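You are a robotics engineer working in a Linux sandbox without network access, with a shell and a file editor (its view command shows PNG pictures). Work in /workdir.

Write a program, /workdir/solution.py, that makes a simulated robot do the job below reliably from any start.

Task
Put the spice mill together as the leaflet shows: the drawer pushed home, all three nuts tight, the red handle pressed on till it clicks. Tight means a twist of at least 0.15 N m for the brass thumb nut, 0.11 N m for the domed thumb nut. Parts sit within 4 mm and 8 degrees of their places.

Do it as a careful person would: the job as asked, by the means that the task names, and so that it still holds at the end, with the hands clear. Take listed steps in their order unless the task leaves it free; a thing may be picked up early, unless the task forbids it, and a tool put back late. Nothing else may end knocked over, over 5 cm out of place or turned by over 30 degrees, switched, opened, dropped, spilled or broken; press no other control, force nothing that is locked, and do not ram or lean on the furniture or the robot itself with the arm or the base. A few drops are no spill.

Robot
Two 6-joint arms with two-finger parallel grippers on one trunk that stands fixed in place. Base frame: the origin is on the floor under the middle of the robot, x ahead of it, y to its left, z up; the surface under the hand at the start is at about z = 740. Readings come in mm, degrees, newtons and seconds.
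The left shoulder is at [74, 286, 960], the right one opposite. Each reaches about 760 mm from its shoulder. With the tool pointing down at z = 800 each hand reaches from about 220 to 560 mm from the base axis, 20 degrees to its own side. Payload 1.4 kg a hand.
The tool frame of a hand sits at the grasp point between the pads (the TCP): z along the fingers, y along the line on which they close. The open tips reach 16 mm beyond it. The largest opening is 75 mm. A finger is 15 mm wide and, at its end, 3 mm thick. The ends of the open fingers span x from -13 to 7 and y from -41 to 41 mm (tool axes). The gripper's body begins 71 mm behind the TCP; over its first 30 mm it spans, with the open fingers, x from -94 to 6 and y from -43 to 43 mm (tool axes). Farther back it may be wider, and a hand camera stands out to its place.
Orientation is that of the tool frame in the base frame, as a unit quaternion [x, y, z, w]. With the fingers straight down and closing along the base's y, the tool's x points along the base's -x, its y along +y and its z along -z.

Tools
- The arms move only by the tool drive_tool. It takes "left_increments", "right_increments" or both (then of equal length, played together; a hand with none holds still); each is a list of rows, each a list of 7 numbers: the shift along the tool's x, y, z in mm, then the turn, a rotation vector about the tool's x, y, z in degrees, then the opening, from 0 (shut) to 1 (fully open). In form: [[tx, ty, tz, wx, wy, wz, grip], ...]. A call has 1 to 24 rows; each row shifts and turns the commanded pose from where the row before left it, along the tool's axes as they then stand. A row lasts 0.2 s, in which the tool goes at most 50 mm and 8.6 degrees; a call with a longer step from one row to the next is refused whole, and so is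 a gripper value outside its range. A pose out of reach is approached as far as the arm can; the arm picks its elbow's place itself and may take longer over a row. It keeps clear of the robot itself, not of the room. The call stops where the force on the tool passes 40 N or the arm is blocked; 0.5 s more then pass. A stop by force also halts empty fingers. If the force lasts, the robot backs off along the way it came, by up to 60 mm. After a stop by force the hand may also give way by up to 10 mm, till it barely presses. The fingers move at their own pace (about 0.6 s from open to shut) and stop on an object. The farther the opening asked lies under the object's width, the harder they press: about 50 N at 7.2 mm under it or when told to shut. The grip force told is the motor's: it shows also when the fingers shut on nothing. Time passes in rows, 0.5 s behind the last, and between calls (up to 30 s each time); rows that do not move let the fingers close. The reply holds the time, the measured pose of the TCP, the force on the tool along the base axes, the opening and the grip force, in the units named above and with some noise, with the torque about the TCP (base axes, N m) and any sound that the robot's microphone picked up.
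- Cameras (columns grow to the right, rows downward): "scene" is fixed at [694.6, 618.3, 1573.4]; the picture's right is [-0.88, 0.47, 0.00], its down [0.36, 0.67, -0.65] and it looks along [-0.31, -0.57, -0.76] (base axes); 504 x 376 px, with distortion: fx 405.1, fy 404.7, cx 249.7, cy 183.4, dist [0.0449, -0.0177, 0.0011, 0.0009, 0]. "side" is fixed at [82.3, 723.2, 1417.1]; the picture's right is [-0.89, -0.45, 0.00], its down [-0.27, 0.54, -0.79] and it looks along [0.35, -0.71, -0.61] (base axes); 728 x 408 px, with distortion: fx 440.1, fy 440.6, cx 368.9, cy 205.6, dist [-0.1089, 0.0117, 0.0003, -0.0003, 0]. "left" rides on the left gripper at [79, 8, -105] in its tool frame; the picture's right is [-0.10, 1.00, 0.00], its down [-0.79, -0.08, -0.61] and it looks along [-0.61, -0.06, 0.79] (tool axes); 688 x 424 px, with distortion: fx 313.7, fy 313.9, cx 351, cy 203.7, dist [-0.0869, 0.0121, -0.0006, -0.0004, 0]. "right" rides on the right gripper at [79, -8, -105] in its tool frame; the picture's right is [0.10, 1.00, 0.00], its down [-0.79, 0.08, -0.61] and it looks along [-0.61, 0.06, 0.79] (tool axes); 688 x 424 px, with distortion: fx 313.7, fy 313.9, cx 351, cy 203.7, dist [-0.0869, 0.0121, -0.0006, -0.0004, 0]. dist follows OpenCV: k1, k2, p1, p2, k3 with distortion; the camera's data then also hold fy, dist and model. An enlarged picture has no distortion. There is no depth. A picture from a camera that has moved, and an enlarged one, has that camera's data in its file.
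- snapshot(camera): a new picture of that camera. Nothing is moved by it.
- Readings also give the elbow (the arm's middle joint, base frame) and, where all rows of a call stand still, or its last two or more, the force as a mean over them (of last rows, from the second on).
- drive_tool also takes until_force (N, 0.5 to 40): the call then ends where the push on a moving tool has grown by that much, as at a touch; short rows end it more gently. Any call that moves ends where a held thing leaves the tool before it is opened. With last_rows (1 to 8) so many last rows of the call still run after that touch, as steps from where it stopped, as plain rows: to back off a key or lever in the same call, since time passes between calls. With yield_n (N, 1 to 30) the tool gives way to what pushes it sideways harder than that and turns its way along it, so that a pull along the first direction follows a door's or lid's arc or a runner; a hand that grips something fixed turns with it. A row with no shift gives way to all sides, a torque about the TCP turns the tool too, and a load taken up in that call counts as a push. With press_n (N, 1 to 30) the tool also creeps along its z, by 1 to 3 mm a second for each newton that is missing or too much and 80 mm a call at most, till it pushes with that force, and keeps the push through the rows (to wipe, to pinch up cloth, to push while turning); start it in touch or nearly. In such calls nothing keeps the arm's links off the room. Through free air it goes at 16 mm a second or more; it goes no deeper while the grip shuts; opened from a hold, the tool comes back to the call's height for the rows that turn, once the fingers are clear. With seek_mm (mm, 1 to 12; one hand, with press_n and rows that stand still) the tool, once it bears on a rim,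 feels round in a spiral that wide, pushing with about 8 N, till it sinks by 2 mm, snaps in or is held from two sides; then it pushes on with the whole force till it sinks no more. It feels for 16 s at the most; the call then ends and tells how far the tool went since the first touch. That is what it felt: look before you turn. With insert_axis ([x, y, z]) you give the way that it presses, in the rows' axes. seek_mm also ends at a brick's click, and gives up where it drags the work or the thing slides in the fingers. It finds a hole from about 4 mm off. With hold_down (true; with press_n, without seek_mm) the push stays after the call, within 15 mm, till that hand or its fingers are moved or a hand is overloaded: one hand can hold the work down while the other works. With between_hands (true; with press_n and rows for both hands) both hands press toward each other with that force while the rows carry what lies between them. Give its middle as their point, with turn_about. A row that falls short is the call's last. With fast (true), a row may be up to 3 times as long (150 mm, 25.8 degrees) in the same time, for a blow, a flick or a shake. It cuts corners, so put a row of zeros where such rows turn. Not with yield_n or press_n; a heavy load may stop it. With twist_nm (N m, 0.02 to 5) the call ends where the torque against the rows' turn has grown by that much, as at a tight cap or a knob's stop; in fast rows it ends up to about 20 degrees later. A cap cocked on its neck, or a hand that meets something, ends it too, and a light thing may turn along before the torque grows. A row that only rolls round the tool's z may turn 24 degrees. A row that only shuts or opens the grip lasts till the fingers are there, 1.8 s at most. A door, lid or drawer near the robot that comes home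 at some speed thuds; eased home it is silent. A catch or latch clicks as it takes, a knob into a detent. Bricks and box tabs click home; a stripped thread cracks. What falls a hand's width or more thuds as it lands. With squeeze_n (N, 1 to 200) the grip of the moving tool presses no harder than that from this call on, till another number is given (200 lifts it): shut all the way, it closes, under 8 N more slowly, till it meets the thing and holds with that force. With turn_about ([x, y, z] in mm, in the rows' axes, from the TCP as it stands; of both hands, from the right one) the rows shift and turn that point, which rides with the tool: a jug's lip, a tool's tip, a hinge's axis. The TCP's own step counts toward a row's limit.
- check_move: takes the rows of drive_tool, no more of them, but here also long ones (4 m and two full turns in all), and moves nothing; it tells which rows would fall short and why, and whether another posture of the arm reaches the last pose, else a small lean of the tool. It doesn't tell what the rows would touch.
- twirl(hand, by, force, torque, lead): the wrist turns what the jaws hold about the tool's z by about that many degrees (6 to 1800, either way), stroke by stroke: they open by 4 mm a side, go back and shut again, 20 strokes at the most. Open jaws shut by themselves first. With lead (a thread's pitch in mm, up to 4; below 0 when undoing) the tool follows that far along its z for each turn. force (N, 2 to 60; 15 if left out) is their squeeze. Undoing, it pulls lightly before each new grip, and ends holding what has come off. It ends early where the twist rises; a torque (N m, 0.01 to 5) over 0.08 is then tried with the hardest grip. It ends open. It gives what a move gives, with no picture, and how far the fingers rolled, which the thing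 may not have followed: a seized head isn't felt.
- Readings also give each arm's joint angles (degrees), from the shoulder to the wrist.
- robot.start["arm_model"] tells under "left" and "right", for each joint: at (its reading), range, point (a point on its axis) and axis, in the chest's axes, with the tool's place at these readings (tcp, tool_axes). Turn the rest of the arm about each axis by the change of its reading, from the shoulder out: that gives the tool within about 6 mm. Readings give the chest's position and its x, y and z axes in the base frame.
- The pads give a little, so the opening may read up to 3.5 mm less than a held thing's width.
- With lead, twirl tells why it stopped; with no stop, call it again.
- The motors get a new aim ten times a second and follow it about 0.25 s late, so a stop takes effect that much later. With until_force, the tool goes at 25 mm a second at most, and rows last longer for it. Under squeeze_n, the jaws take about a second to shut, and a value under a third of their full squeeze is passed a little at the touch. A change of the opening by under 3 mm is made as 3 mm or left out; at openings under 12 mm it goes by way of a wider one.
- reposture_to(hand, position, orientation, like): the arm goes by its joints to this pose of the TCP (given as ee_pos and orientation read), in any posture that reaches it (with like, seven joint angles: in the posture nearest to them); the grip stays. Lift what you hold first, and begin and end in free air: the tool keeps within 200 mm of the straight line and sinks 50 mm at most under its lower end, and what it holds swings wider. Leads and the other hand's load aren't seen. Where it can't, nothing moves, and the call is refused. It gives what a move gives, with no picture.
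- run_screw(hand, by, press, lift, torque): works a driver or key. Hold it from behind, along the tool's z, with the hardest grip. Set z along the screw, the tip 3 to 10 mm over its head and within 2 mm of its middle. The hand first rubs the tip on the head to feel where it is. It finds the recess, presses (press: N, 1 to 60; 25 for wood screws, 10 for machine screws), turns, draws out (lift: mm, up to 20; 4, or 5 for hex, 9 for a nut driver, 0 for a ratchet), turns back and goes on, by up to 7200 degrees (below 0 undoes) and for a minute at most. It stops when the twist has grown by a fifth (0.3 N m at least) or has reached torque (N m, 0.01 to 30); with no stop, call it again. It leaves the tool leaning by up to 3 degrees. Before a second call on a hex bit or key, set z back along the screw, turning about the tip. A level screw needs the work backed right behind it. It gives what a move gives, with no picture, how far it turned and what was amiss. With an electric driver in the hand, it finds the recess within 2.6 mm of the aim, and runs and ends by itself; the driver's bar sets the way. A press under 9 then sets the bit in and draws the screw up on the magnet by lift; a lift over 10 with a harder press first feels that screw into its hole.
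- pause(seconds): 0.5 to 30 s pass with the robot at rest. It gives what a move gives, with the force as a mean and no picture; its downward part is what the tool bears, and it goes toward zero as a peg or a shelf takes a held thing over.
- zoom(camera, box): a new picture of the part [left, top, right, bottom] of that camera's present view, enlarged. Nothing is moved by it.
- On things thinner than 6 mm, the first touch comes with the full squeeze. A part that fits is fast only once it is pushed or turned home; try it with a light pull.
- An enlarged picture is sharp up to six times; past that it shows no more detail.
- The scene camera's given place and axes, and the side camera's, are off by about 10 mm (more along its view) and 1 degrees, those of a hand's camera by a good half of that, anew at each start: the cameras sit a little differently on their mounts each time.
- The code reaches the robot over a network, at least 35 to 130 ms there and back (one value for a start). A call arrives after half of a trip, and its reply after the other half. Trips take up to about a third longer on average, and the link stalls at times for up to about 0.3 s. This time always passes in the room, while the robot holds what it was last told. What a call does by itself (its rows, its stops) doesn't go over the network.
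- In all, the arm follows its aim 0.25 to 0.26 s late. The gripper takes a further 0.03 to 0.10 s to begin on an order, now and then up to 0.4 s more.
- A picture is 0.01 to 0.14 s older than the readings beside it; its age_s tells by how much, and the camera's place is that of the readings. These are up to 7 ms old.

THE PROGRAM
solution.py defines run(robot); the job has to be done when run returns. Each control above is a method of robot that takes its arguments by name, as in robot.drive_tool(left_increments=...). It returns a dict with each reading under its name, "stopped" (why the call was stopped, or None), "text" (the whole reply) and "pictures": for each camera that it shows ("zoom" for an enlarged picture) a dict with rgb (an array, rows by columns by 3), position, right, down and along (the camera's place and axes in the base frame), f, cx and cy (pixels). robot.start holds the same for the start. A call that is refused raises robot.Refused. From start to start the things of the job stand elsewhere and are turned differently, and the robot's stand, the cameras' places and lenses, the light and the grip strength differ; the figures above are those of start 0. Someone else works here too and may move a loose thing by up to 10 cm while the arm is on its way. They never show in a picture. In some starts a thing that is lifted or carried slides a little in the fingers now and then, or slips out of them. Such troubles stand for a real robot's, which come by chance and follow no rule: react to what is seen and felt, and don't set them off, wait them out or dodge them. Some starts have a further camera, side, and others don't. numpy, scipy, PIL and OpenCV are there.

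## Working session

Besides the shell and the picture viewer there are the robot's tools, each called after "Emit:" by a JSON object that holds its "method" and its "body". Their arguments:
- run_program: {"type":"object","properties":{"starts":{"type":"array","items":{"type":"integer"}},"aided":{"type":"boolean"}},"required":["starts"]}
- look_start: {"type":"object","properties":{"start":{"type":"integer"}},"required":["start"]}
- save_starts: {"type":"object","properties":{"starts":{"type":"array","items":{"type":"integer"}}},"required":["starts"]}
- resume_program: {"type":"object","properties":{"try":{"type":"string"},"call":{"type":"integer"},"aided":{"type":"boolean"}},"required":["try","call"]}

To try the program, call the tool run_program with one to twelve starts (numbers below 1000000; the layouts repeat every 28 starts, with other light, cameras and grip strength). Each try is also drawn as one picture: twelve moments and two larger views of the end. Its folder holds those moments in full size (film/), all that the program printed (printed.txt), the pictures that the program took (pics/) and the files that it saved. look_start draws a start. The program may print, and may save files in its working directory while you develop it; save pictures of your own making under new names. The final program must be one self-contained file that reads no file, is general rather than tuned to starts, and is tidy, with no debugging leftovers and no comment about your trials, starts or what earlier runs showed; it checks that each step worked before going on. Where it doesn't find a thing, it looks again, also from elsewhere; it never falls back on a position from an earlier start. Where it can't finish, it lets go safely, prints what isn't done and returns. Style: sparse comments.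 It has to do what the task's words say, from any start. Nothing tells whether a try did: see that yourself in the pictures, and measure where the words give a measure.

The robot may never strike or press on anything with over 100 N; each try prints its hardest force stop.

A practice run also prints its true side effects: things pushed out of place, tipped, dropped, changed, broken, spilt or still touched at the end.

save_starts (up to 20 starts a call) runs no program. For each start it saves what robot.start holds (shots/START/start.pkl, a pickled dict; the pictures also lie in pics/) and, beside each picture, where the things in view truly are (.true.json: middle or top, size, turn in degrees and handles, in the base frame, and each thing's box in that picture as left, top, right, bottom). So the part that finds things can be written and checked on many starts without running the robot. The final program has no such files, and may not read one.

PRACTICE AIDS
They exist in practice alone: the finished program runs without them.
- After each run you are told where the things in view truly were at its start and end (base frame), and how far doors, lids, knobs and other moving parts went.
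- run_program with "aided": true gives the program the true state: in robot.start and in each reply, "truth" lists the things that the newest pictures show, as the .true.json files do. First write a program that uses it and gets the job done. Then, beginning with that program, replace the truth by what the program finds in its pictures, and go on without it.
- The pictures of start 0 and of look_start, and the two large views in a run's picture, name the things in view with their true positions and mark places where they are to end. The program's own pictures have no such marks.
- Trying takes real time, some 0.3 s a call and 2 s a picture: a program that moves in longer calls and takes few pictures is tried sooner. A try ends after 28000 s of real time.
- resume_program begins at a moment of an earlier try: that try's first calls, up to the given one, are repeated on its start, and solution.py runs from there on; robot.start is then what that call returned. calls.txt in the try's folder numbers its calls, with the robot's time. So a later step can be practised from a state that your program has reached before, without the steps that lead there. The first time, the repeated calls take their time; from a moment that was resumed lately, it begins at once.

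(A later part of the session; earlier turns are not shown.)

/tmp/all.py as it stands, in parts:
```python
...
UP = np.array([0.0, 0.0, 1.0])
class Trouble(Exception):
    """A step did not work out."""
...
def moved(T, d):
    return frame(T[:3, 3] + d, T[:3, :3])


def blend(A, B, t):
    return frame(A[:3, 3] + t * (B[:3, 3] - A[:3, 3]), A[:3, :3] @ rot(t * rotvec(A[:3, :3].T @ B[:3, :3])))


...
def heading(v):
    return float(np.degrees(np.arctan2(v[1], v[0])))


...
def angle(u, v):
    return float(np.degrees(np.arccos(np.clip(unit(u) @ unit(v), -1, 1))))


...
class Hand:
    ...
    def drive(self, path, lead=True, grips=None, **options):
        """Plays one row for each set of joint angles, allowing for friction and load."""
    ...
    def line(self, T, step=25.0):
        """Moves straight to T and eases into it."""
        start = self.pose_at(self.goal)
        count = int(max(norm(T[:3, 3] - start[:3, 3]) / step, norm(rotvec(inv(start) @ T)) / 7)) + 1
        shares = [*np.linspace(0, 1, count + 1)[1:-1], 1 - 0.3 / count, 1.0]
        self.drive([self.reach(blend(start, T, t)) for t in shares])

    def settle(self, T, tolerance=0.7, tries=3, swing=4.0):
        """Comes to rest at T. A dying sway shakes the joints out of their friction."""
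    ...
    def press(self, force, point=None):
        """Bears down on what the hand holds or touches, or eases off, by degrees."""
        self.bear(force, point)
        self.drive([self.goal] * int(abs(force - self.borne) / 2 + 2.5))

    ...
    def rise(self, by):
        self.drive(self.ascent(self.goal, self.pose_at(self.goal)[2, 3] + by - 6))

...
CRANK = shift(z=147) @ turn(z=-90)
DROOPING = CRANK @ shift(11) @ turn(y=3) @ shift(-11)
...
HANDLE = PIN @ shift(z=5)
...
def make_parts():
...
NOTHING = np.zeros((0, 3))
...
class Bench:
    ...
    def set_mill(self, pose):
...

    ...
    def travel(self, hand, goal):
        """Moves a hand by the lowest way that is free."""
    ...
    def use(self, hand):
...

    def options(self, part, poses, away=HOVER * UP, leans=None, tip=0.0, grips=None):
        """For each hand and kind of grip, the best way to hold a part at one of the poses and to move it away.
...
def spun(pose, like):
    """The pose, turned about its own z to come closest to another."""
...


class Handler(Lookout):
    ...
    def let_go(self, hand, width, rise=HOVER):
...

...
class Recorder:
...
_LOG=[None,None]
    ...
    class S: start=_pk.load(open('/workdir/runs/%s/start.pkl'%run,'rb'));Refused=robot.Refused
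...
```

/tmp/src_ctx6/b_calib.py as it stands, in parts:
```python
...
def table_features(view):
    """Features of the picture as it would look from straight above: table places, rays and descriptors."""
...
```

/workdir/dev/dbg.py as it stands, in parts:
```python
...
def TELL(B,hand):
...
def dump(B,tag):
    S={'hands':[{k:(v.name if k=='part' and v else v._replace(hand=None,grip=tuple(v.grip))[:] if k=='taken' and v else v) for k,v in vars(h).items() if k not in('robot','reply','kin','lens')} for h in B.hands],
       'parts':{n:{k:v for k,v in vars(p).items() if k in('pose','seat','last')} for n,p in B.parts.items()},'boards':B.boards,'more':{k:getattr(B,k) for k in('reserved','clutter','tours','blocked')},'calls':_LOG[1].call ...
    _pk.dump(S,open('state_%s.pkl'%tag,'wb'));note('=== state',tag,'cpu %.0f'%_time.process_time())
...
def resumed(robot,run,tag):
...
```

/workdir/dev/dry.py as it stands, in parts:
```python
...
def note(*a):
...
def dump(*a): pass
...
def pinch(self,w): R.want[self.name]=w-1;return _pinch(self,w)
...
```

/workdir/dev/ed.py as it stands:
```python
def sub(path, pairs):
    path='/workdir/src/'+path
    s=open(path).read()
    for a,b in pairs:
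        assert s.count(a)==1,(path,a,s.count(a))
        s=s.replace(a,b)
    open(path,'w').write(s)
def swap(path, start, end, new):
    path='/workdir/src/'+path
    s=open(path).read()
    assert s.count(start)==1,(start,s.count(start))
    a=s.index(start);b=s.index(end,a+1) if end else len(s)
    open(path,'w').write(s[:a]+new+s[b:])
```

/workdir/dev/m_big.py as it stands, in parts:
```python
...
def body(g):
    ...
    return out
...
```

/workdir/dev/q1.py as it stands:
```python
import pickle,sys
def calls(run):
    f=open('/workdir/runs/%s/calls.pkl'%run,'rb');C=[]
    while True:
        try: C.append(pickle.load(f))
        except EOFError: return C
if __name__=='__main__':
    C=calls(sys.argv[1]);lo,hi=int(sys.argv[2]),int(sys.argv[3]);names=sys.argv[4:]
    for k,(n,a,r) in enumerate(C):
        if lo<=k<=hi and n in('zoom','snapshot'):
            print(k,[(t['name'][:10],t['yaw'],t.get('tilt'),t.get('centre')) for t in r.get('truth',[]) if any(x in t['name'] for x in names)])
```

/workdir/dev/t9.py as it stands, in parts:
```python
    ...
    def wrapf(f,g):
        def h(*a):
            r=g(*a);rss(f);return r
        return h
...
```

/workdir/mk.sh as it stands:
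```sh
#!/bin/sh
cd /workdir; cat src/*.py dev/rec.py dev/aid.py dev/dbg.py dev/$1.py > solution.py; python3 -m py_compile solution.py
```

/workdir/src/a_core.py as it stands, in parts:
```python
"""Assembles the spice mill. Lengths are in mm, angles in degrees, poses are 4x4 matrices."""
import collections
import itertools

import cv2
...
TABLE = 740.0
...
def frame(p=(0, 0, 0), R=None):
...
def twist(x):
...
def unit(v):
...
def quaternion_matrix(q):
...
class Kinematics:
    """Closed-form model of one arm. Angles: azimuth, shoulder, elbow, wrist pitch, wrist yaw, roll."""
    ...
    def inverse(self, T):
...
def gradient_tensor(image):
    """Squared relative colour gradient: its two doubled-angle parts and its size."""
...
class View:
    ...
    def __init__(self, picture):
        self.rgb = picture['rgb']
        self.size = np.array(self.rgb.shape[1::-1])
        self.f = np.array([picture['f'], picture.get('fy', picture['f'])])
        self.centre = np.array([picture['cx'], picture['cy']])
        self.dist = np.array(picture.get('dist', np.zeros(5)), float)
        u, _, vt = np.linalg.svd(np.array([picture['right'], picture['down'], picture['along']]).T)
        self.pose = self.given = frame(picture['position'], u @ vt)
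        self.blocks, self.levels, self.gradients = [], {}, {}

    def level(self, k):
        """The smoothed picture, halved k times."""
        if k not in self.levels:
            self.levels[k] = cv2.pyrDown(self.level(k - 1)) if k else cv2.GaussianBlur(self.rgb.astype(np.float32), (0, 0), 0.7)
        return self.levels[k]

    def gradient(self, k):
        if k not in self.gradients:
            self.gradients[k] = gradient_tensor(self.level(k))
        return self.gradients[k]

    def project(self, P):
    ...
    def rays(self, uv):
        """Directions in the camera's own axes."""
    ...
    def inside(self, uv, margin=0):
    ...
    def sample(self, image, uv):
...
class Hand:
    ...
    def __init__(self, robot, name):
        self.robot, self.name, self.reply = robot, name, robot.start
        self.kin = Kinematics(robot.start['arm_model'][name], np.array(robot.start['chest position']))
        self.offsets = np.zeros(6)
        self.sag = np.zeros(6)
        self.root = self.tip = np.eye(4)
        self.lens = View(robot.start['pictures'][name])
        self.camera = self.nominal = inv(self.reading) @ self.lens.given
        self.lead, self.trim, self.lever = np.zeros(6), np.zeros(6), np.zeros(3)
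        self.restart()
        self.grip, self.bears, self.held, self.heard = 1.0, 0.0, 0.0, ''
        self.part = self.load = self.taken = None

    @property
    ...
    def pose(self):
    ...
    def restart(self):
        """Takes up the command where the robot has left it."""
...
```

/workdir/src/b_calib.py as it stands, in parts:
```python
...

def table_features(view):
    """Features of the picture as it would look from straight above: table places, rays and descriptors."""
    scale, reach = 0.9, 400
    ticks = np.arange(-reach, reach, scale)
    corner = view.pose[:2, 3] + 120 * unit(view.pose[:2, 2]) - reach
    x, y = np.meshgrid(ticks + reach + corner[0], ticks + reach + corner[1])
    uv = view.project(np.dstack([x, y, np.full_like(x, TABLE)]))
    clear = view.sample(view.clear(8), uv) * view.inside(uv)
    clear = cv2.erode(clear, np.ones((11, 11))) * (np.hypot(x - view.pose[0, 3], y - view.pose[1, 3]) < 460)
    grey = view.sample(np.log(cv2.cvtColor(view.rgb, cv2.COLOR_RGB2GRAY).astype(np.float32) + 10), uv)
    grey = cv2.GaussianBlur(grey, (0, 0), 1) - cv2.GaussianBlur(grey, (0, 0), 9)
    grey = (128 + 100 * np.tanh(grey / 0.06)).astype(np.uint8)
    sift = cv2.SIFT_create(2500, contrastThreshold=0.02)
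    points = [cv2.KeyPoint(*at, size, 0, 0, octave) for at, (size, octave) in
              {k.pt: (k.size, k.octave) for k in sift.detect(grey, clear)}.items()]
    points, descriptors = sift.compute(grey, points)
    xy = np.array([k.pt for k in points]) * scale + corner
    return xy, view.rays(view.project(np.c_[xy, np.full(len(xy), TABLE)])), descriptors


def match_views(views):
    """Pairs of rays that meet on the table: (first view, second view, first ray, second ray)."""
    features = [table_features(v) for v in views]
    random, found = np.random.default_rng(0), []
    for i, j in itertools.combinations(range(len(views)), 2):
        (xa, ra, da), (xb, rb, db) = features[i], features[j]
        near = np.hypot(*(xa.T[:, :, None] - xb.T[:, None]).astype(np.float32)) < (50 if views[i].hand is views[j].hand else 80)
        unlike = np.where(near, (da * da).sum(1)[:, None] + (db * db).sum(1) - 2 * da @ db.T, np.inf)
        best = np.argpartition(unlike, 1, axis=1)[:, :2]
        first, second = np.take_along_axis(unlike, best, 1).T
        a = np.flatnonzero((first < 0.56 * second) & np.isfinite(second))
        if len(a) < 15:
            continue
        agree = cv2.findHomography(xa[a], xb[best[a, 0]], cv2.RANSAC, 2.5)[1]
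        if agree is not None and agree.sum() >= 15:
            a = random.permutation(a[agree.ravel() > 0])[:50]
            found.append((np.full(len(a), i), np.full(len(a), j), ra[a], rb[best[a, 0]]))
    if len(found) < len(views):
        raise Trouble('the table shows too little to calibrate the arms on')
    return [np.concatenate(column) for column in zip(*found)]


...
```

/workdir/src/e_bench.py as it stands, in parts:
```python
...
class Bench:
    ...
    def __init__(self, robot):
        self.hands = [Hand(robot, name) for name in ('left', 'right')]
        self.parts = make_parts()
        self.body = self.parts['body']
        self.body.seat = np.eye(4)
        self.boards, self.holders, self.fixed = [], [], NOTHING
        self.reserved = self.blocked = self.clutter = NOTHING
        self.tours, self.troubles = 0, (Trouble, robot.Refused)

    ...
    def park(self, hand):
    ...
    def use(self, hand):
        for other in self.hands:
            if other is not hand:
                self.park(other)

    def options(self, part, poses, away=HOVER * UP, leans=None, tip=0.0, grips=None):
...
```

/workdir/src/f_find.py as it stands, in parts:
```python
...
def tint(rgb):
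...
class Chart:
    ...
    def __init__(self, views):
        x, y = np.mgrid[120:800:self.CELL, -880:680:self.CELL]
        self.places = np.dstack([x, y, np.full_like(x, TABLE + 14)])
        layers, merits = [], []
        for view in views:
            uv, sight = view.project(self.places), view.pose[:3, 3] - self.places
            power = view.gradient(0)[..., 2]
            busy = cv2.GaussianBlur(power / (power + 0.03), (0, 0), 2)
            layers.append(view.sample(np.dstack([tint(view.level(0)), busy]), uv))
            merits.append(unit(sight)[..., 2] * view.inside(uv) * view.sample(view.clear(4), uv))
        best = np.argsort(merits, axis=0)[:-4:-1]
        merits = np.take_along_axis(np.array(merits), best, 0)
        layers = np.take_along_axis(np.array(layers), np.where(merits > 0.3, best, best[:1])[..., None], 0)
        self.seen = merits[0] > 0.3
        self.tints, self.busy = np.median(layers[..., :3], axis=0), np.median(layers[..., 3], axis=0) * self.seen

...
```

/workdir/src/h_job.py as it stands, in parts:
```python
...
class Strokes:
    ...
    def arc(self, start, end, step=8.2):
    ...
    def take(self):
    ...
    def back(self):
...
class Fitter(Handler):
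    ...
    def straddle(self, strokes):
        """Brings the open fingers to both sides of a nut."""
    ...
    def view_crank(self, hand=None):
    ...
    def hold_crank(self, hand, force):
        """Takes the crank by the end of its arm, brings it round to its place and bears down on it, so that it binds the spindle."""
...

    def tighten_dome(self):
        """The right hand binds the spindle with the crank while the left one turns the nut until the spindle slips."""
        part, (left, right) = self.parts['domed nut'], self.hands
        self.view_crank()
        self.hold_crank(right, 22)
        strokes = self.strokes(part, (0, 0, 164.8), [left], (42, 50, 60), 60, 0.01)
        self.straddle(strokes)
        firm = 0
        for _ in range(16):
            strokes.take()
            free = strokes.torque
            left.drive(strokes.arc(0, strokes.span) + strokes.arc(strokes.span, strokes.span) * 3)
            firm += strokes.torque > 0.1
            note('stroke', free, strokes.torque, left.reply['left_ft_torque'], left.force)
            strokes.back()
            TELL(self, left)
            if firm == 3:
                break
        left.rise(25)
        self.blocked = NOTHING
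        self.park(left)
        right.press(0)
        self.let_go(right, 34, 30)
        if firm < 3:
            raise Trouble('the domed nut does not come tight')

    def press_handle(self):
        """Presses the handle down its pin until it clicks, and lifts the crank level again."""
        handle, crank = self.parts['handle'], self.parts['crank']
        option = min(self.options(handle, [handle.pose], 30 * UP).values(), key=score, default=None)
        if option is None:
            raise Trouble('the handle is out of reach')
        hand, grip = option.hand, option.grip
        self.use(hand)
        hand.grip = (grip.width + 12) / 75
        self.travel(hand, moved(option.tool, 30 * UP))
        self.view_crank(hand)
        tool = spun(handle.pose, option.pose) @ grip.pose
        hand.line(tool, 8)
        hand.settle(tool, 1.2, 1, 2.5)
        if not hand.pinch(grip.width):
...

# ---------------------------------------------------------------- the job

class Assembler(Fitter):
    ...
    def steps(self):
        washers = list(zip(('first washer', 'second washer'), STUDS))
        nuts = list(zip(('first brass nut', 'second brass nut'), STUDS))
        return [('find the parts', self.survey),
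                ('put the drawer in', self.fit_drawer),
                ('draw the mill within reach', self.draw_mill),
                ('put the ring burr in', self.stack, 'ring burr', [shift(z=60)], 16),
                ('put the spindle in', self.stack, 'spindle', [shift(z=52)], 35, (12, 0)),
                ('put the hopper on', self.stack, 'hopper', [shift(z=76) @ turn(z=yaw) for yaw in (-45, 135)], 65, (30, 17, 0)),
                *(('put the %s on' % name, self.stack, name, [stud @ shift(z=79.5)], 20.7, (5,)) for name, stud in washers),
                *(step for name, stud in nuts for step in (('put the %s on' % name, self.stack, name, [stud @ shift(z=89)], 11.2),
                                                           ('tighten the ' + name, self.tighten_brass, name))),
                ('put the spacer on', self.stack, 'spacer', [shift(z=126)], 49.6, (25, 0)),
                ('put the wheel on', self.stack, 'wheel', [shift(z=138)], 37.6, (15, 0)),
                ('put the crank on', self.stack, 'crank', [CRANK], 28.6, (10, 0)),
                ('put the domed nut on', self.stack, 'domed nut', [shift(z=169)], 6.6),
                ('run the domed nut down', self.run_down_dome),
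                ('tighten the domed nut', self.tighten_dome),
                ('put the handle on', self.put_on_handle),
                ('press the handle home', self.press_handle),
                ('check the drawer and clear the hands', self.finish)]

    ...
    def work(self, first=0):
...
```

View /workdir/runs/028_start1/film.png

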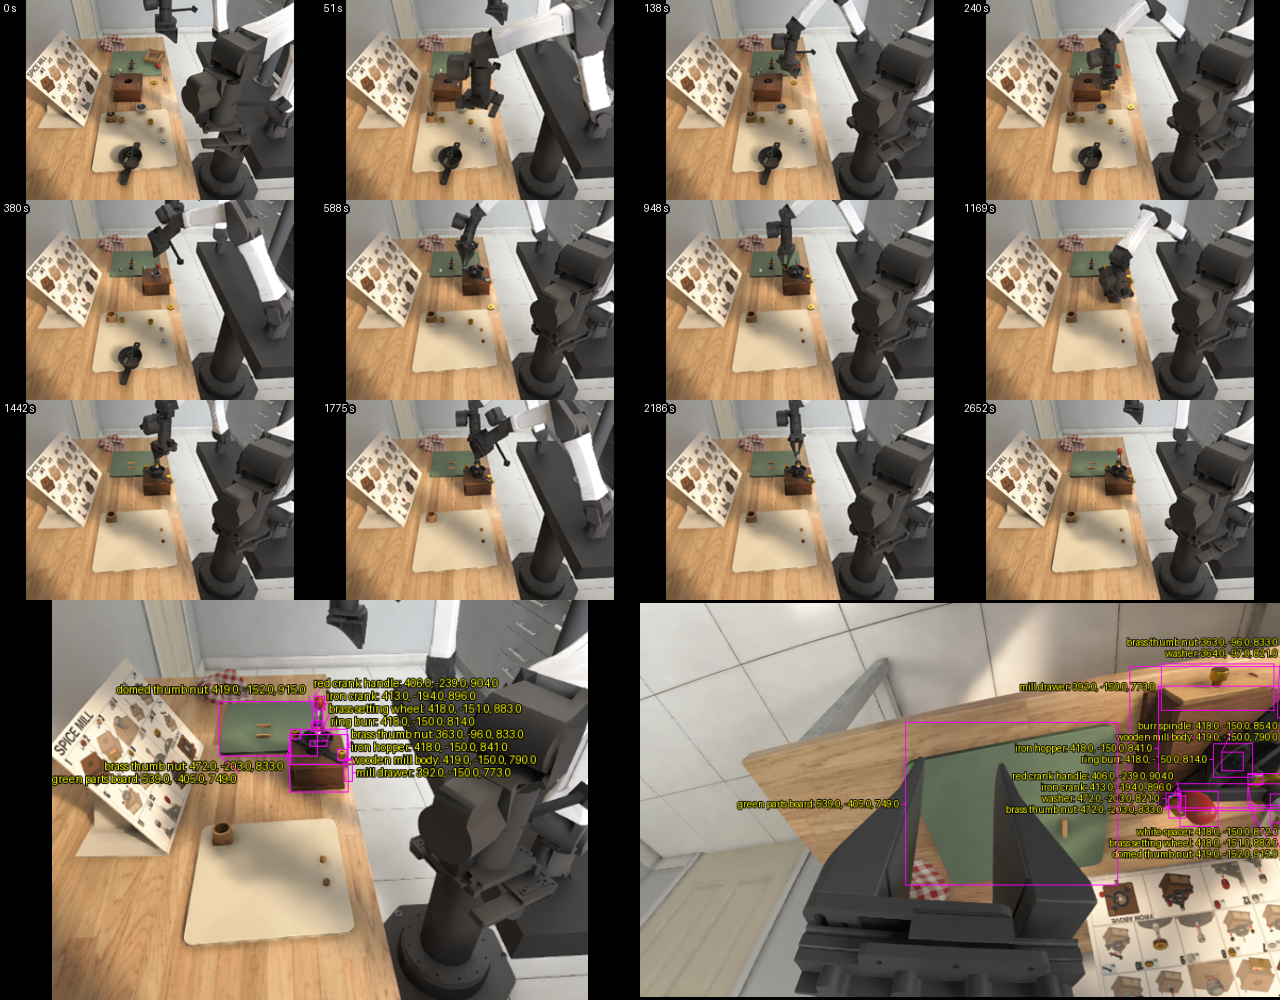

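```bash
cd /workdir/dev
python3 - <<'E'
from ed import *
sub('a_core.py',[("import collections\n","import collections\nimport functools\n"),
("        self.blocks, self.levels, self.gradients = [], {}, {}\n","        self.blocks = []\n"),
('''    def level(self, k):
        """The smoothed picture, halved k times."""
        if k not in self.levels:
            self.levels[k] = cv2.pyrDown(self.level(k - 1)) if k else cv2.GaussianBlur(self.rgb.astype(np.float32), (0, 0), 0.7)
        return self.levels[k]

    def gradient(self, k):
        if k not in self.gradients:
            self.gradients[k] = gradient_tensor(self.level(k))
        return self.gradients[k]
''','''    @functools.lru_cache(12)
    def level(self, k):
        """The smoothed picture, halved k times."""
        return cv2.pyrDown(self.level(k - 1)) if k else cv2.GaussianBlur(self.rgb.astype(np.float32), (0, 0), 0.7)

    @functools.lru_cache(6)
    def gradient(self, k):
        return gradient_tensor(self.level(k))
'''),
("        self.part = self.load = self.taken = None\n","        self.part = self.load = self.taken = self.other = None\n"),
('''                self.restart()
                if 'twist_nm' in options:''','''                self.other.reply = self.reply
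                self.other.restart()
                self.restart()
                if 'twist_nm' in options:'''),
])
sub('e_bench.py',[("        self.parts = make_parts()\n","        self.hands[0].other, self.hands[1].other = self.hands[::-1]\n        self.parts = make_parts()\n"),
('''        for other in self.hands:
            if other is not hand:
                self.park(other)
''','''        self.park(hand.other)
''')])
swap('b_calib.py','def table_features','        if len(a) < 15','''def table_features(view):
    """Features of the picture as it would look from straight above: table places, rays and descriptors."""
    scale, side, margin = 0.9, 400, 36
    clear, places, descriptors = view.clear(8), [], []
    logs = np.log(cv2.cvtColor(view.rgb, cv2.COLOR_RGB2GRAY).astype(np.float32) + 10)
    ticks = np.arange(-margin, side + margin, scale)
    inner = np.outer(*[(ticks >= 0) & (ticks < side)] * 2)
    sift = cv2.SIFT_create(2500, contrastThreshold=0.02)
    for tile in itertools.product((-side, 0), repeat=2):
        corner = view.pose[:2, 3] + 120 * unit(view.pose[:2, 2]) + tile
        x, y = np.meshgrid(ticks + corner[0], ticks + corner[1])
        uv = view.project(np.dstack([x, y, np.full_like(x, TABLE)]))
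        mask = cv2.erode(view.sample(clear, uv) * view.inside(uv), np.ones((11, 11)))
        mask *= inner & (np.hypot(x - view.pose[0, 3], y - view.pose[1, 3]) < 460)
        grey = view.sample(logs, uv)
        grey = cv2.GaussianBlur(grey, (0, 0), 1) - cv2.GaussianBlur(grey, (0, 0), 9)
        grey = (128 + 100 * np.tanh(grey / 0.06)).astype(np.uint8)
        points = [cv2.KeyPoint(*at, size, 0, 0, octave) for at, (size, octave) in
                  {k.pt: (k.size, k.octave) for k in sift.detect(grey, mask)}.items()]
        if points:
            points, described = sift.compute(grey, points)
            places += [np.array(k.pt) * scale - margin + corner for k in points]
            descriptors.append(described.astype(np.uint8))
    return np.float32(places), view.rays(view.project(np.c_[places, np.full(len(places), TABLE)])), np.vstack(descriptors)


def match_views(views):
    """Pairs of rays that meet on the table: (first view, second view, first ray, second ray)."""
    features = [table_features(v) for v in views]
    random, found = np.random.default_rng(0), []
    for i, j in itertools.combinations(range(len(views)), 2):
        (xa, ra, da), (xb, rb, db) = features[i], features[j]
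        near = cv2.batchDistance(xa, xb, cv2.CV_32F)[0] < (50 if views[i].hand is views[j].hand else 80)
        unlike, best = cv2.batchDistance(da, db, cv2.CV_32F, K=2, mask=near.view(np.uint8))
        a = np.flatnonzero((unlike[:, 0] < 0.75 * unlike[:, 1]) & (best[:, 1] >= 0))
''')
swap('f_find.py','        layers, merits = [], []','        self.seen','''        merits = np.zeros((len(views), *x.shape), np.float32)
        for merit, view in zip(merits, views):
            uv = view.project(self.places)
            merit += unit(view.pose[:3, 3] - self.places)[..., 2] * view.inside(uv) * view.sample(view.clear(4), uv)
        best = np.argsort(merits, axis=0)[:-4:-1].astype(np.uint8)
        merits = np.take_along_axis(merits, best, 0)
        best, layers = np.where(merits > 0.3, best, best[:1]), np.zeros((*best.shape, 4), np.float32)
        for k, view in enumerate(views):
            power = view.gradient(0)[..., 2]
            layer = np.dstack([tint(view.level(0)), cv2.GaussianBlur(power / (power + 0.03), (0, 0), 2)])
            np.copyto(layers, view.sample(layer, view.project(self.places)), where=(best == k)[..., None])
''')
E
export OMP_NUM_THREADS=1; sed -i "s/r=g(\*a);rss(f);return r/r=g(*a);rss(f+(' %d'%len(r[0]) if f!='Chart' else ''));return r/" t9.py; python3 t9.py 2>&1 | cut -c1-150 | grep -v '^ \[' | grep -v found | uniq | awk '!/table_features/ || NR%3==0'
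```

```text
start rss 10 peak 10 cpu 0
imports rss 95 peak 96 cpu 0
made rss 103 peak 103 cpu 1
table_features 2374 rss 165 peak 207 cpu 4
table_features 2168 rss 187 peak 208 cpu 7
table_features 2745 rss 188 peak 209 cpu 10
table_features 2583 rss 191 peak 215 cpu 12
table_features 2396 rss 192 peak 216 cpu 14
table_features 2376 rss 193 peak 216 cpu 16
Traceback (most recent call last):
  File "/workdir/dev/t9.py", line 23, in <module>
    B=Assembler(R);rss('made');t=time.time();B.survey();print(time.time()-t,R.t);rss('end')
                                             ~~~~~~~~^^
  File "<string>", line 1330, in survey
  File "<string>", line 474, in calibrate
  File "/workdir/dev/t9.py", line 20, in h
    r=g(*a);rss(f+(' %d'%len(r[0]) if f!='Chart' else ''));return r
  File "<string>", line 448, in match_views
cv2.error: OpenCV(4.12.0) /io/opencv/modules/core/src/batch_distance.cpp:276: error: (-215:Assertion failed) _nidx.needed() == (K > 0) in function 'ba
```

```bash
cd /workdir/dev; python3 - <<'E'
from ed import *
sub('b_calib.py',[('''        near = cv2.batchDistance(xa, xb, cv2.CV_32F)[0] < (50 if views[i].hand is views[j].hand else 80)
''','''        reach = 45 if views[i].hand is views[j].hand else 72
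        near = np.all([np.abs(p[:, None] - q) < reach for p, q in zip(np.int16(xa.T), np.int16(xb.T))], axis=0)
'''),
("    scale, side, margin = 0.9, 400, 36\n","    scale, side, margin = 0.9, 267, 27\n"),
("itertools.product((-side, 0), repeat=2)","itertools.product(side * np.array([-1.5, -0.5, 0.5]), repeat=2)"),
("SIFT_create(2500,","SIFT_create(900,")])
E
export OMP_NUM_THREADS=1; python3 t9.py 2>&1 | cut -c1-150 | grep -v '^ \[' | uniq | awk '!/table_features/ || NR%3==0' | grep -v -A1 -E 'found (sp|cr|fi|se|ho|dr|wh|ha|ri)' | head -60
```

```text
start rss 10 peak 10 cpu 0
imports rss 94 peak 96 cpu 0
made rss 103 peak 102 cpu 1
table_features 1940 rss 158 peak 168 cpu 4
table_features 1881 rss 159 peak 170 cpu 6
table_features 2285 rss 170 peak 170 cpu 8
table_features 2006 rss 170 peak 171 cpu 10
table_features 2436 rss 172 peak 174 cpu 12
table_features 1841 rss 153 peak 174 cpu 14
match_views 3641 rss 154 peak 196 cpu 19
calib 0.83 3004 [[ 0.05  0.49  0.61 -0.47  1.41  2.88 -0.33  0.06 -0.34  0.   -0.31  0.   -0.    0.01  0.02  0.02 -0.18 -0.7   0.29 -1.26  0.  ]
    rss 154 peak 196 cpu 21
Chart rss 247 peak 260 cpu 23
board 0.7
    rss 248 peak 260 cpu 23
board 0.8
    rss 248 peak 260 cpu 23
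found body 0.69 (array([438.02, -23.08, 790.09]), np.float64(1.0)) [0.69]
    rss 191 peak 260 cpu 24
found spindle 0.63 (array([484.55, 177.09, 813.43]), np.float64(1.0)) [0.63]
    rss 191 peak 260 cpu 24
found crank 0.64 (array([ 410.57, -258.62,  771.01]), np.float64(1.0)) [0.64]
    rss 202 peak 260 cpu 24
found first washer 0.75 (array([278.69, 329.67, 759.39]), np.float64(1.0)) [0.75 0.74]
    rss 204 peak 260 cpu 24
found second washer 0.74 (array([276.93, 269.48, 759.89]), np.float64(1.0)) [0.74]
    rss 205 peak 260 cpu 24
found hopper 0.73 (array([428.37, 389.61, 775.59]), np.float64(1.0)) [0.73]
    rss 210 peak 260 cpu 25
found drawer 0.71 (array([ 303.69, -341.93,  770.8 ]), np.float64(1.0)) [0.71]
    rss 210 peak 260 cpu 26
found wheel 0.78 (array([ 341.35, -473.08,  748.68]), np.float64(0.95)) [0.78]
    rss 210 peak 260 cpu 26
found first brass nut 0.83 (array([224.94, -16.73, 750.01]), np.float64(1.0)) [0.83]
    rss 223 peak 260 cpu 27
found second brass nut 0.78 (array([325.64, 284.8 , 759.77]), np.float64(1.0)) [0.78]
    rss 234 peak 260 cpu 28
found handle 0.83 (array([ 312.31, -103.96,  753.19]), np.float64(-0.0)) [0.83]
    rss 234 peak 260 cpu 28
found spacer 0.76 (array([ 294.74, -241.87,  755.97]), np.float64(1.0)) [0.76]
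    rss 236 peak 260 cpu 29
found ring burr 0.73 (array([297.01, -22.04, 753.93]), np.float64(1.0)) [0.73]
    rss 236 peak 260 cpu 29
found domed nut 0.43 (array([ 451.37, -189.62,  761.09]), np.float64(0.0)) [0.43 0.41 0.4  0.32 0.29 0.23]
    rss 236 peak 260 cpu 33
examine domed nut [0.32 0.37] [ 450.99 -191.54  761.04] [-0.38 -1.92 -0.05] 0.0
    rss 236 peak 260 cpu 34
examine domed nut [0. 0.] [466.1  369.67 760.83] [0. 0. 0.] 0.0
    rss 236 peak 260 cpu 34
examine domed nut [0. 0.] [473.75 383.79 760.83] [0. 0. 0.] 0.0
    rss 236 peak 260 cpu 34
examine domed nut [0. 0.] [493.33 144.21 760.92] [0. 0. 0.] -0.0
    rss 236 peak 260 cpu 35
30.455075979232788 98.39999999999999
end rss 236 peak 260 cpu 35
```

```bash
cd /workdir/dev; python3 -c "
from q1 import *
C=calls('028_start1')
for k,(n,a,r) in enumerate(C):
    if n=='drive_tool' and (1182<=k<=1195): print(k,len(list(a.values())[0]),r['right_ee_pos'],r['right_contact_force'],r['right_grip_width'],r['right_joint angles'])
"
```

```text
1182 5 [420.0, -234.7, 915.6] [0.1, -0.5, 0.2] 37.5 [8.1, 18.2, 0.0, 97.6, 50.0, 86.3, 4.2]
1183 10 [419.9, -235.8, 914.8] [-0.1, -0.7, 1.4] 37.5 [8.0, 18.5, 0.0, 97.3, 50.4, 86.3, 4.1]
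1184 2 [419.7, -237.4, 914.4] [1.4, -0.6, 0.5] 24.6 [7.7, 18.2, 0.0, 97.7, 50.0, 86.3, 4.1]
1185 7 [414.5, -238.4, 909.6] [0.3, -0.8, 5.1] 24.6 [7.7, 18.4, 0.0, 98.4, 50.3, 86.5, 4.1]
1186 4 [411.9, -237.4, 907.7] [-0.2, 0.1, 8.2] 24.6 [7.9, 18.7, 0.0, 98.6, 50.7, 86.5, 4.2]
1187 4 [409.3, -237.7, 906.3] [1.0, 1.1, 11.5] 24.6 [7.8, 18.8, 0.0, 98.7, 51.2, 86.3, 4.4]
1188 4 [407.3, -237.8, 904.9] [1.0, 0.1, 14.9] 24.6 [7.8, 19.0, 0.0, 98.7, 51.5, 86.1, 4.4]
1189 4 [403.9, -237.5, 903.1] [0.8, 0.2, 17.1] 24.6 [7.6, 19.3, 0.0, 98.8, 52.1, 85.5, 4.4]
1190 13 [407.1, -238.0, 910.2] [-0.5, -0.2, -0.3] 24.6 [7.7, 18.6, 0.0, 98.1, 52.4, 85.8, 3.6]
1191 3 [408.0, -234.9, 915.7] [-1.6, 0.1, -0.6] 24.6 [10.0, 18.7, 0.0, 96.5, 54.0, 90.1, 5.2]
1192 1 [407.3, -234.3, 915.8] [2.0, -0.6, 0.3] 24.6 [10.0, 18.6, 0.0, 96.6, 54.0, 89.9, 4.8]
1193 2 [407.1, -233.8, 915.7] [0.9, 0.1, 1.2] 37.5 [10.3, 18.7, 0.0, 96.6, 54.0, 90.1, 4.8]
1194 4 [407.5, -234.1, 952.6] [0.1, -0.7, 0.4] 37.5 [10.1, 17.4, 0.0, 89.9, 61.7, 89.8, 4.8]
1195 10 [346.0, -174.5, 864.8] [2.2, 0.4, 0.4] 37.5 [22.0, -6.5, 0.0, 144.3, 4.4, 83.8, -11.3]
```

```bash
cd /workdir/dev; cat > q2.py <<'E'
from q1 import *
import numpy as np
exec(open('../src/a_core.py').read())
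np.set_printoptions(suppress=True,precision=1,linewidth=200)
run,side,lo,hi=sys.argv[1],sys.argv[2],int(sys.argv[3]),int(sys.argv[4])
C=calls(run);S=C[0][2]
kin=Kinematics(S['arm_model'][side],np.array(S['chest position']))
rd=lambda r:frame(r[side+'_ee_pos'],quaternion_matrix(r[side+'_orientation']))
aim=rd(S)
for k,(n,a,r) in enumerate(C):
    if n!='drive_tool': continue
    for row in a.get(side+'_increments',[]): aim=aim@twist(np.array(row[:6]))
    if r['stopped']: aim=rd(r)
    if lo<=k<=hi and side+'_increments' in a:
        A=kin.inverse(aim)
        print(k,aim[:3,3],(rd(r)-aim)[:3,3],A,A is not None and kin.inverse(rd(r))-A,r[side+'_contact_force'],[l for l in r['text'].split('\n') if not l.startswith(('time','left','right','chest'))])
E
python3 q2.py 028_start1 right 1179 1200; python3 q2.py 028_start1 right 653 661;  python3 q2.py 028_start1 right 730 742
```

```text
1180 [ 417.8 -238.8  944.1] [1.7 1.1 2. ] [ 7.8 17.2 92.2 57.  -3.1  4.1] [ 0.1  0.1 -0.5  0.1 -0.1 -0.1] [2.8, 1.5, 1.0] []
1182 [ 418.5 -236.5  913.1] [1.5 1.8 2.5] [ 7.8 18.4 97.7 50.2 -3.8  4.4] [ 0.3 -0.3 -0.2 -0.2  0.2 -0.2] [0.1, -0.5, 0.2] []
1183 [ 419.3 -237.7  915.9] [ 0.6  1.9 -1.1] [ 7.6 18.2 97.4 50.4 -3.7  4.3] [ 0.3  0.3 -0.1 -0.1 -0.1 -0.3] [-0.1, -0.7, 1.4] []
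1184 [ 418.9 -238.9  916.5] [ 0.8  1.5 -2.1] [ 7.4 18.  97.5 50.5 -3.7  4.4] [ 0.3  0.2  0.2 -0.6  0.  -0.3] [1.4, -0.6, 0.5] []
1185 [ 404.7 -242.9  895.6] [ 9.8  4.5 14. ] [ 7.4 20.2 99.2 51.3 -3.   4.3] [ 0.2 -1.8 -0.8 -1.1 -0.7 -0.2] [0.3, -0.8, 5.1] []
1186 [ 398.  -244.5  888.7] [13.9  7.1 19. ] [ 7.4 21.  99.8 51.9 -2.7  4.2] [ 0.5 -2.3 -1.4 -1.2 -0.8  0. ] [-0.2, 0.1, 8.2] []
1187 [ 391.4 -245.9  882.1] [17.9  8.2 24.2] [  7.4  21.8 100.5  52.5  -2.6   4.2] [ 0.4 -3.  -1.8 -1.3 -1.2  0.2] [1.0, 1.1, 11.5] []
1188 [ 384.2 -247.5  875.7] [23.1  9.7 29.2] [  7.4  22.6 101.1  53.1  -2.4   4.2] [ 0.3 -3.6 -2.3 -1.7 -1.6  0.3] [1.0, 0.1, 14.9] []
1189 [ 376.9 -249.1  869.7] [27.  11.6 33.4] [  7.4  23.4 101.7  53.7  -2.1   4.1] [ 0.2 -4.1 -2.8 -1.7 -2.4  0.3] [0.8, 0.2, 17.1] ['heard: snap']
1190 [ 418.9 -238.9  916.5] [-11.8   0.9  -6.3] [ 7.4 18.  97.5 50.5 -3.7  4.4] [ 0.2  0.6  0.6  1.9 -0.6 -0.9] [-0.5, -0.2, -0.3] []
1191 [ 418.9 -235.1  920.6] [-10.9   0.2  -4.9] [10.  18.6 95.6 52.5  1.1  6.2] [-0.   0.1  0.9  1.4 -1.1 -1.1] [-1.6, 0.1, -0.6] []
1192 [ 408.  -234.9  915.7] [-0.7  0.6  0.1] [10.  18.7 96.5 53.9  0.1  5.1] [ 0.1 -0.   0.   0.1 -0.1 -0.3] [2.0, -0.6, 0.3] []
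1193 [ 408.  -234.9  915.7] [-0.9  1.1 -0. ] [10.  18.7 96.5 53.9  0.1  5.1] [ 0.3 -0.   0.   0.1  0.1 -0.3] [0.9, 0.1, 1.2] []
1194 [ 408.1 -235.7  954.5] [-0.6  1.6 -1.9] [ 9.9 17.3 89.5 62.   0.   5. ] [ 0.2  0.1  0.3 -0.2 -0.2 -0.2] [0.1, -0.7, 0.4] []
1195 [ 343.  -176.1  863.4] [3.  1.6 1.4] [ 22.   -6.8 144.7   4.8  -6.  -11. ] [-0.   0.3 -0.4 -0.4 -0.2 -0.3] [2.2, 0.4, 0.4] []
1197 [278.8 -82.  901.4] [-2.   0.2 -1.7] [ 55.2   4.5 119.3  47.8  33.3  79. ] [ 0.4 -0.3  0.7 -0.6  0.1  0. ] [-0.3, -0.7, 0.3] []
1199 [ 267.  -448.   991.7] [ 1.   0.7 -2. ] [-32.5   1.9  99.5  74.9   0.1 -17.4] [ 0.3  0.1  0.3 -0.4  0.  -0.1] [0.1, 0.3, -0.9] []
654 [ 408.6 -230.3  929.1] [-0.3  1.3 -1.7] [  1.5   8.1 110.   46.8 -34.9 -73.6] [ 0.3 -0.   0.4 -0.6  0.2  0.1] [1.2, 0.7, 0.7] []
656 [ 407.5 -233.   895.1] [2.2 1.7 1.4] [  0.8  10.2 115.8  39.2 -35.6 -74. ] [ 0.3  0.1 -0.4 -0.1  0.1 -0.1] [1.5, -0.1, -0.2] []
657 [ 408.2 -232.4  897.6] [ 1.9  0.6 -1. ] [  0.9  10.  115.5  39.4 -35.5 -73.9] [ 0.1  0.5 -0.4 -0.  -0.  -0.4] [0.7, -0.2, -0.4] []
658 [ 407.  -232.7  898.1] [ 2.8  1.1 -1.2] [  0.9   9.7 115.7  39.4 -35.5 -73.7] [ 0.2  0.8 -0.7  0.1  0.1 -0.5] [0.4, 0.0, -0.2] []
659 [ 431.1 -236.3  895.3] [ 0.8  2.1 -1.8] [ -0.5  21.5 100.4  55.4 -37.6 -94.4] [ 0.4 -0.1  0.5 -1.   0.1  0.2] [1.4, -0.6, 0.8] []
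660 [ 390.1 -260.1  839.6] [38.5 25.  44.6] [ -0.5  27.  104.4  57.3 -29.1 -93.9] [ 0.3 -4.1 -3.5 -2.5 -8.3  0.1] [2.1, 1.2, 15.1] []
731 [ 431.1 -236.3  895.3] [-0.4  1.2 -5.7] [ -0.5  21.5 100.4  55.4 -37.6 -94.4] [ 0.4  0.8 -0.  -0.3  0.6  0.1] [-0.4, 0.7, -1.0] []
732 [ 430.7 -235.1  889.6] [ 0.5  1.1 -0. ] [ -0.   22.3 100.4  55.2 -37.  -94.3] [ 0.3  0.2 -0.4  0.2  0.3  0. ] [-2.5, -0.3, 0.0] []
733 [ 430.7 -235.1  889.6] [1.  1.2 0.2] [ -0.   22.3 100.4  55.2 -37.  -94.3] [ 0.2  0.3 -0.5  0.4  0.1 -0.5] [-0.2, -0.6, 0.4] []
734 [ 431.2 -235.8  928.5] [-0.1  1.3 -3.6] [ -0.1  19.9  94.5  63.1 -37.  -94.4] [ 0.2  0.5  0.1 -0.2  0.1 -0.5] [0.4, 0.2, -1.1] []
736 [ 431.2 -235.8  928.5] [ 0.   1.3 -3.7] [ -0.1  19.9  94.5  63.1 -37.  -94.4] [ 0.2  0.5  0.1 -0.2  0.1 -0.5] [0.0, -0.3, 0.3] []
737 [ 430.4 -237.2  998.4] [ 0.   3.  -0.7] [ -0.3  19.2  79.5  79.2 -36.8 -94.5] [ 0.4 -0.1  0.3 -0.3 -0.1 -0.3] [0.1, -0.6, 0.4] []
738 [ 437.7 -172.5  966.8] [-0.6  0.6  1.1] [ 20.1  36.4  58.9  81.1  -0.5 -14.8] [ 0.1 -0.5  0.4 -0.3 -0.3 -0.5] [-1.7, 0.1, -0.7] []
740 [ 431.7 -233.9  924.3] [ 0.5  2.4 -1.9] [ -0.5  20.4  95.3  62.3 -38.5 -95.4] [ 0.4  0.2  0.1 -0.5  0.1  0.2] [3.0, 0.0, 0.6] []
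742 [ 430.3 -236.7  890.7] [0.4 3.4 0.3] [ -0.9  22.  101.   55.1 -38.4 -95.5] [ 0.5 -0.1  0.1 -0.4  0.   0.1] [-0.8, 1.2, -0.3] []
```

```bash
cd /workdir/dev; python3 - <<'E'
from ed import *
swap('h_job.py','    def tighten_dome','# ---------------------------------------------------------------- the job','''    def tighten_dome(self):
        """The right hand binds the spindle with the crank while the left one turns the nut until the spindle slips."""
        part, (left, right) = self.parts['domed nut'], self.hands
        self.view_crank()
        self.hold_crank(right, 24)
        strokes = self.strokes(part, (0, 0, 164.8), [left], (42, 50, 60), 60, 0.01)
        self.straddle(strokes)
        firm = 0
        for count in range(18):
            right.press(24 + 2 * (count // 5))
            strokes.take()
            left.drive(strokes.arc(0, strokes.span, 6), **({'twist_nm': 0.12} if count > 1 and firm < 2 else {}))
            stopped = bool(left.reply['stopped'])
            note('stroke', stopped, strokes.turned, right.force)
            strokes.back()
            if firm == 2:
                break
            firm += stopped
        left.rise(25)
        self.blocked = NOTHING
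        self.park(left)
        right.press(0)
        self.let_go(right, 34, 30)
        if firm < 2:
            raise Trouble('the domed nut does not come tight')

    def take_handle(self):
        """Takes hold of the handle where it sits on the crank. Returns the way in which it is held."""
        handle = self.parts['handle']
        option = min(self.options(handle, [handle.pose], 30 * UP).values(), key=score, default=None)
        if option is None:
            raise Trouble('the handle is out of reach')
        hand, grip = option.hand, option.grip
        self.use(hand)
        hand.grip = (grip.width + 12) / 75
        self.travel(hand, moved(option.tool, 30 * UP))
        self.view_crank(hand)
        tool = spun(handle.pose, option.pose) @ grip.pose
        hand.line(tool, 8)
        hand.settle(tool, 1.2, 1, 2.5)
        if not hand.pinch(grip.width):
            raise Trouble('the fingers missed the handle')
        return option

    def swing_crank(self, option):
        """Brings the crank round to its place by the handle, lifts it level and lets go."""
        handle, crank, hand = self.parts['handle'], self.parts['crank'], option.hand
        for share in np.linspace(0, 1, int(angle(crank.seat[:3, 0], CRANK[:3, 0]) / 15) + 2)[1:]:
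            tool = spun(self.body.pose @ blend(crank.seat, CRANK, share) @ HANDLE, option.pose) @ option.grip.pose
            hand.line(tool, 4)
        hand.settle(tool, 1.5, 3, 2.5)
        note('swung', (hand.pose - tool)[:3, 3], hand.force)
        crank.seat, handle.seat = DROOPING, DROOPING @ HANDLE
        self.set_mill(self.body.pose)
        self.let_go(hand, option.grip.width + 12, 35)

    def press_handle(self):
        """Presses the handle down its pin until it clicks."""
        handle, option = self.parts['handle'], self.take_handle()
        hand = option.hand
        hand.heard = ''
        for force in range(9, 37, 3):
            hand.press(force, handle.middle)
            note('press', option.grip.lean, force, hand.pose[:3, 3], hand.force)
            if 'snap' in hand.heard or 'click' in hand.heard:
                hand.press(0)
                self.swing_crank(option)
                return
        raise Trouble('the handle does not click')

    def set_crank(self):
        """Sees to it that the crank points the way that the leaflet shows."""
        crank = self.parts['crank']
        for _ in range(4):
            self.view_crank()
            if abs(heading(crank.seat[:3, 0]) + 90) < 2 and crank.seat[2, 0] > -np.sin(np.radians(5.5)):
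                return
            self.swing_crank(self.take_handle())
        raise Trouble('the crank does not stay in its place')


''')
sub('h_job.py',[("""                ('check the drawer and clear""","""                ('turn the crank to its place', self.set_crank),
                ('check the drawer and clear""")])
E
cat > r3.py <<'E'
def run(robot):
    robot=_LOG[1]=Recorder(robot); B=resumed(robot,'028_start1',16)
    try:
        part, (left, right) = B.parts['domed nut'], B.hands
        B.view_crank()
        B.hold_crank(right, 22)
        strokes = B.strokes(part, (0, 0, 164.8), [left], (42, 50, 60), 60, 0.01)
        B.straddle(strokes)
        for P in (22,30):
            right.press(P);note('P',P,right.force,right.width,(right.pose[:3,3]))
            strokes.take();left.drive(strokes.arc(0, strokes.span,6));strokes.back()
            TELL(B,left)
            for tw in (0.2,0.16,0.13,0.11,0.09):
                strokes.take();a=strokes.torque
                left.drive(strokes.arc(0, strokes.span,6),twist_nm=tw);st=bool(left.reply['stopped'])
                note('stroke',tw,st,strokes.turned,a,strokes.torque)
                strokes.back()
                if st: break
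            TELL(B,left)
        left.rise(25);B.blocked=NOTHING;B.park(left);right.press(0);B.let_go(right,34,30)
        dump(B,17)
        B.work(18)
    except Exception: note(_tb.format_exc());print('CRASH')
E
sed -i "s/if k not in('robot','reply','kin','lens')/if k not in('robot','reply','kin','lens','other')/" dbg.py
cd ..; ./mk.sh r3; cd dev; cat dry.py; export OMP_NUM_THREADS=1; (python3 -m cProfile -o /tmp/prof1 dry.py 1 > /tmp/dry1.txt 2>&1; python3 -m cProfile -o /tmp/prof2 dry.py 2 > /tmp/dry2.txt 2>&1) &
```

```text
# dry run on an ideal robot without pictures: checks planning only
from v import *
src=source()+open('rec.py').read()+open('aid.py').read()+open('dbg.py').read()
exec(compile(src,'all','exec'));open('/tmp/all.py','w').write(src)
def note(*a):
    if a[0] in SHOW or a[0]=='route' and not a[6]: print(' ',*[np.round(x,1) if isinstance(x,(np.ndarray,float,np.floating)) else x for x in a])
SHOW=os.environ.get('SHOW','tight way,TROUBLE,strokes,hold').split(',')
def DEBUG(*a): pass
def dump(*a): pass
class Ideal:
    class Refused(Exception): pass
    def __init__(s,st):
        s.start=st;s.r=dict(st,stopped=None,text='');s.T={n:frame(st[n+'_ee_pos'],quaternion_matrix(st[n+'_orientation'])) for n in('left','right')};s.t=0;s.pics=0;s.want={'left':0,'right':0}
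    def drive_tool(s,**k):
        from scipy.spatial.transform import Rotation
        s.r=dict(s.r,heard='snap')
        for n in s.T:
            rows=k.get(n+'_increments')
            if not rows: continue
            s.t+=.2*len(rows)+.6
            for r in rows:
                assert norm(r[:3])<=50 and norm(r[3:6])<=(25.8 if k.get('fast') else 8.6)
                s.T[n]=s.T[n]@twist(r[:6])
            s.r[n+'_ee_pos']=s.T[n][:3,3];s.r[n+'_orientation']=Rotation.from_matrix(s.T[n][:3,:3]).as_quat()
            s.r[n+'_grip_width']=rows[-1][6]*75 if rows[-1][6] else s.want[n];s.r[n+'_finger_force']=0 if rows[-1][6] else 50;s.r[n+'_ft_torque']=[0,0,.2]
        return s.r
_pinch=Hand.pinch
def pinch(self,w): R.want[self.name]=w-1;return _pinch(self,w)
Hand.pinch=pinch
def look(self,*a): R.pics+=1;return type("V",(),{"tool":self.pose})
Hand.look=look;Hand.give=lambda s,a:np.zeros(6)
for n in('inspect','sight_mill','sight_load','sight_crank'): setattr(Assembler,n,lambda *a,**k:1)
def measure(self,part,seat,way,hand=None):
    if not hand: self.views_of(apply(self.body.pose@seat,part.cloud),2,180+part.radius/2,part,pad=40)
    return (part.seat-seat)[:3,3]@unit(way) if part.name=='drawer' else 0
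Assembler.measure=measure
_probe=Strokes.probe
def probe(s): _probe(s);s.n=getattr(s,'n',0)+s.span;return .3*(s.n>2200)
Strokes.probe=probe
if __name__=='__main__':
  for S in map(int,sys.argv[1:]):
    R=Ideal(pickle.load(open(f'/workdir/shots/{S}/start.pkl','rb')));t=time.time();print('start',S)
    B=Assembler(R);from_truth(B,shot_truth(S))
    if any(p.pose is None for p in B.parts.values()): print('  missing',[p.name for p in B.parts.values() if p.pose is None]);continue
    B.work(1);print('  robot time %.0f, pictures %d, cpu %.0f'%(R.t,R.pics,time.time()-t),B.body.pose[:3,3],round(heading(B.body.pose[:3,0])))
```

Emit:
{"method": "resume_program", "body": {"try": "028_start1", "call": 651, "aided": true}}

```text
start 1: the program ran to its end; ended at 1740 s after 125 calls; force stops 0; side effects: none; picture: runs/030_start1/film.png
truly, at the start (base frame, mm): wooden mill body middle [573.0, -106.0, 790.0], turned -94.0 degrees; mill drawer middle [420.0, -442.0, 771.0], turned -24.0 degrees; ring burr middle [512.0, 47.0, 764.0], turned -117.0 degrees; burr spindle middle [642.0, 88.0, 814.0], turned -89.0 degrees; iron hopper middle [554.0, 312.0, 775.0], turned 74.0 degrees; washer middle [431.0, 170.0, 759.0], turned -89.0 degrees; washer middle [430.0, 230.0, 759.0], turned -89.0 degrees; white spacer middle [629.0, -307.0, 756.0], turned -85.0 degrees; brass setting wheel middle [440.0, -185.0, 744.0], turned -118.0 degrees; iron crank middle [564.0, -357.0, 771.0], turned -90.0 degrees; brass thumb nut middle [596.0, 108.0, 760.0], turned -84.0 degrees; brass thumb nut middle [473.0, 128.0, 760.0], turned 96.0 degrees; domed thumb nut middle [376.0, -210.0, 751.0], turned 1.0 degrees; red crank handle middle [408.0, -327.0, 763.0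], turned 44.0 degrees; green parts board middle [539.0, -405.0, 749.0], turned -90.0 degrees; cream parts board middle [541.0, 191.0, 760.0], turned -89.0 degrees
truly, at the end (base frame, mm): wooden mill body middle [428.0, -147.0, 790.0], turned -89.0 degrees; mill drawer middle [401.0, -148.0, 773.0], turned -89.0 degrees; ring burr middle [428.0, -148.0, 814.0], turned -133.0 degrees; burr spindle middle [428.0, -148.0, 854.0], turned 90.0 degrees; iron hopper middle [428.0, -148.0, 841.0], turned -45.0 degrees; washer middle [373.0, -94.0, 821.0], turned -149.0 degrees; washer middle [482.0, -200.0, 821.0], turned -104.0 degrees; white spacer middle [428.0, -148.0, 872.0], turned -82.0 degrees; brass setting wheel middle [428.0, -148.0, 883.0], turned 158.0 degrees; iron crank middle [429.0, -191.0, 896.0], turned -88.0 degrees; brass thumb nut middle [482.0, -201.0, 833.0], turned -107.0 degrees; brass thumb nut middle [373.0, -94.0, 833.0], turned 59.0 degrees; domed thumb nut middle [428.0, -149.0, 915.0], turned -136.0 degrees; red crank handle middle [431.0, -237.0, 903.0], turned 147.0 degrees; green parts board middle [539.0, -405.0, 749.0], turned -90.0 degrees
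The mill is put together.
```

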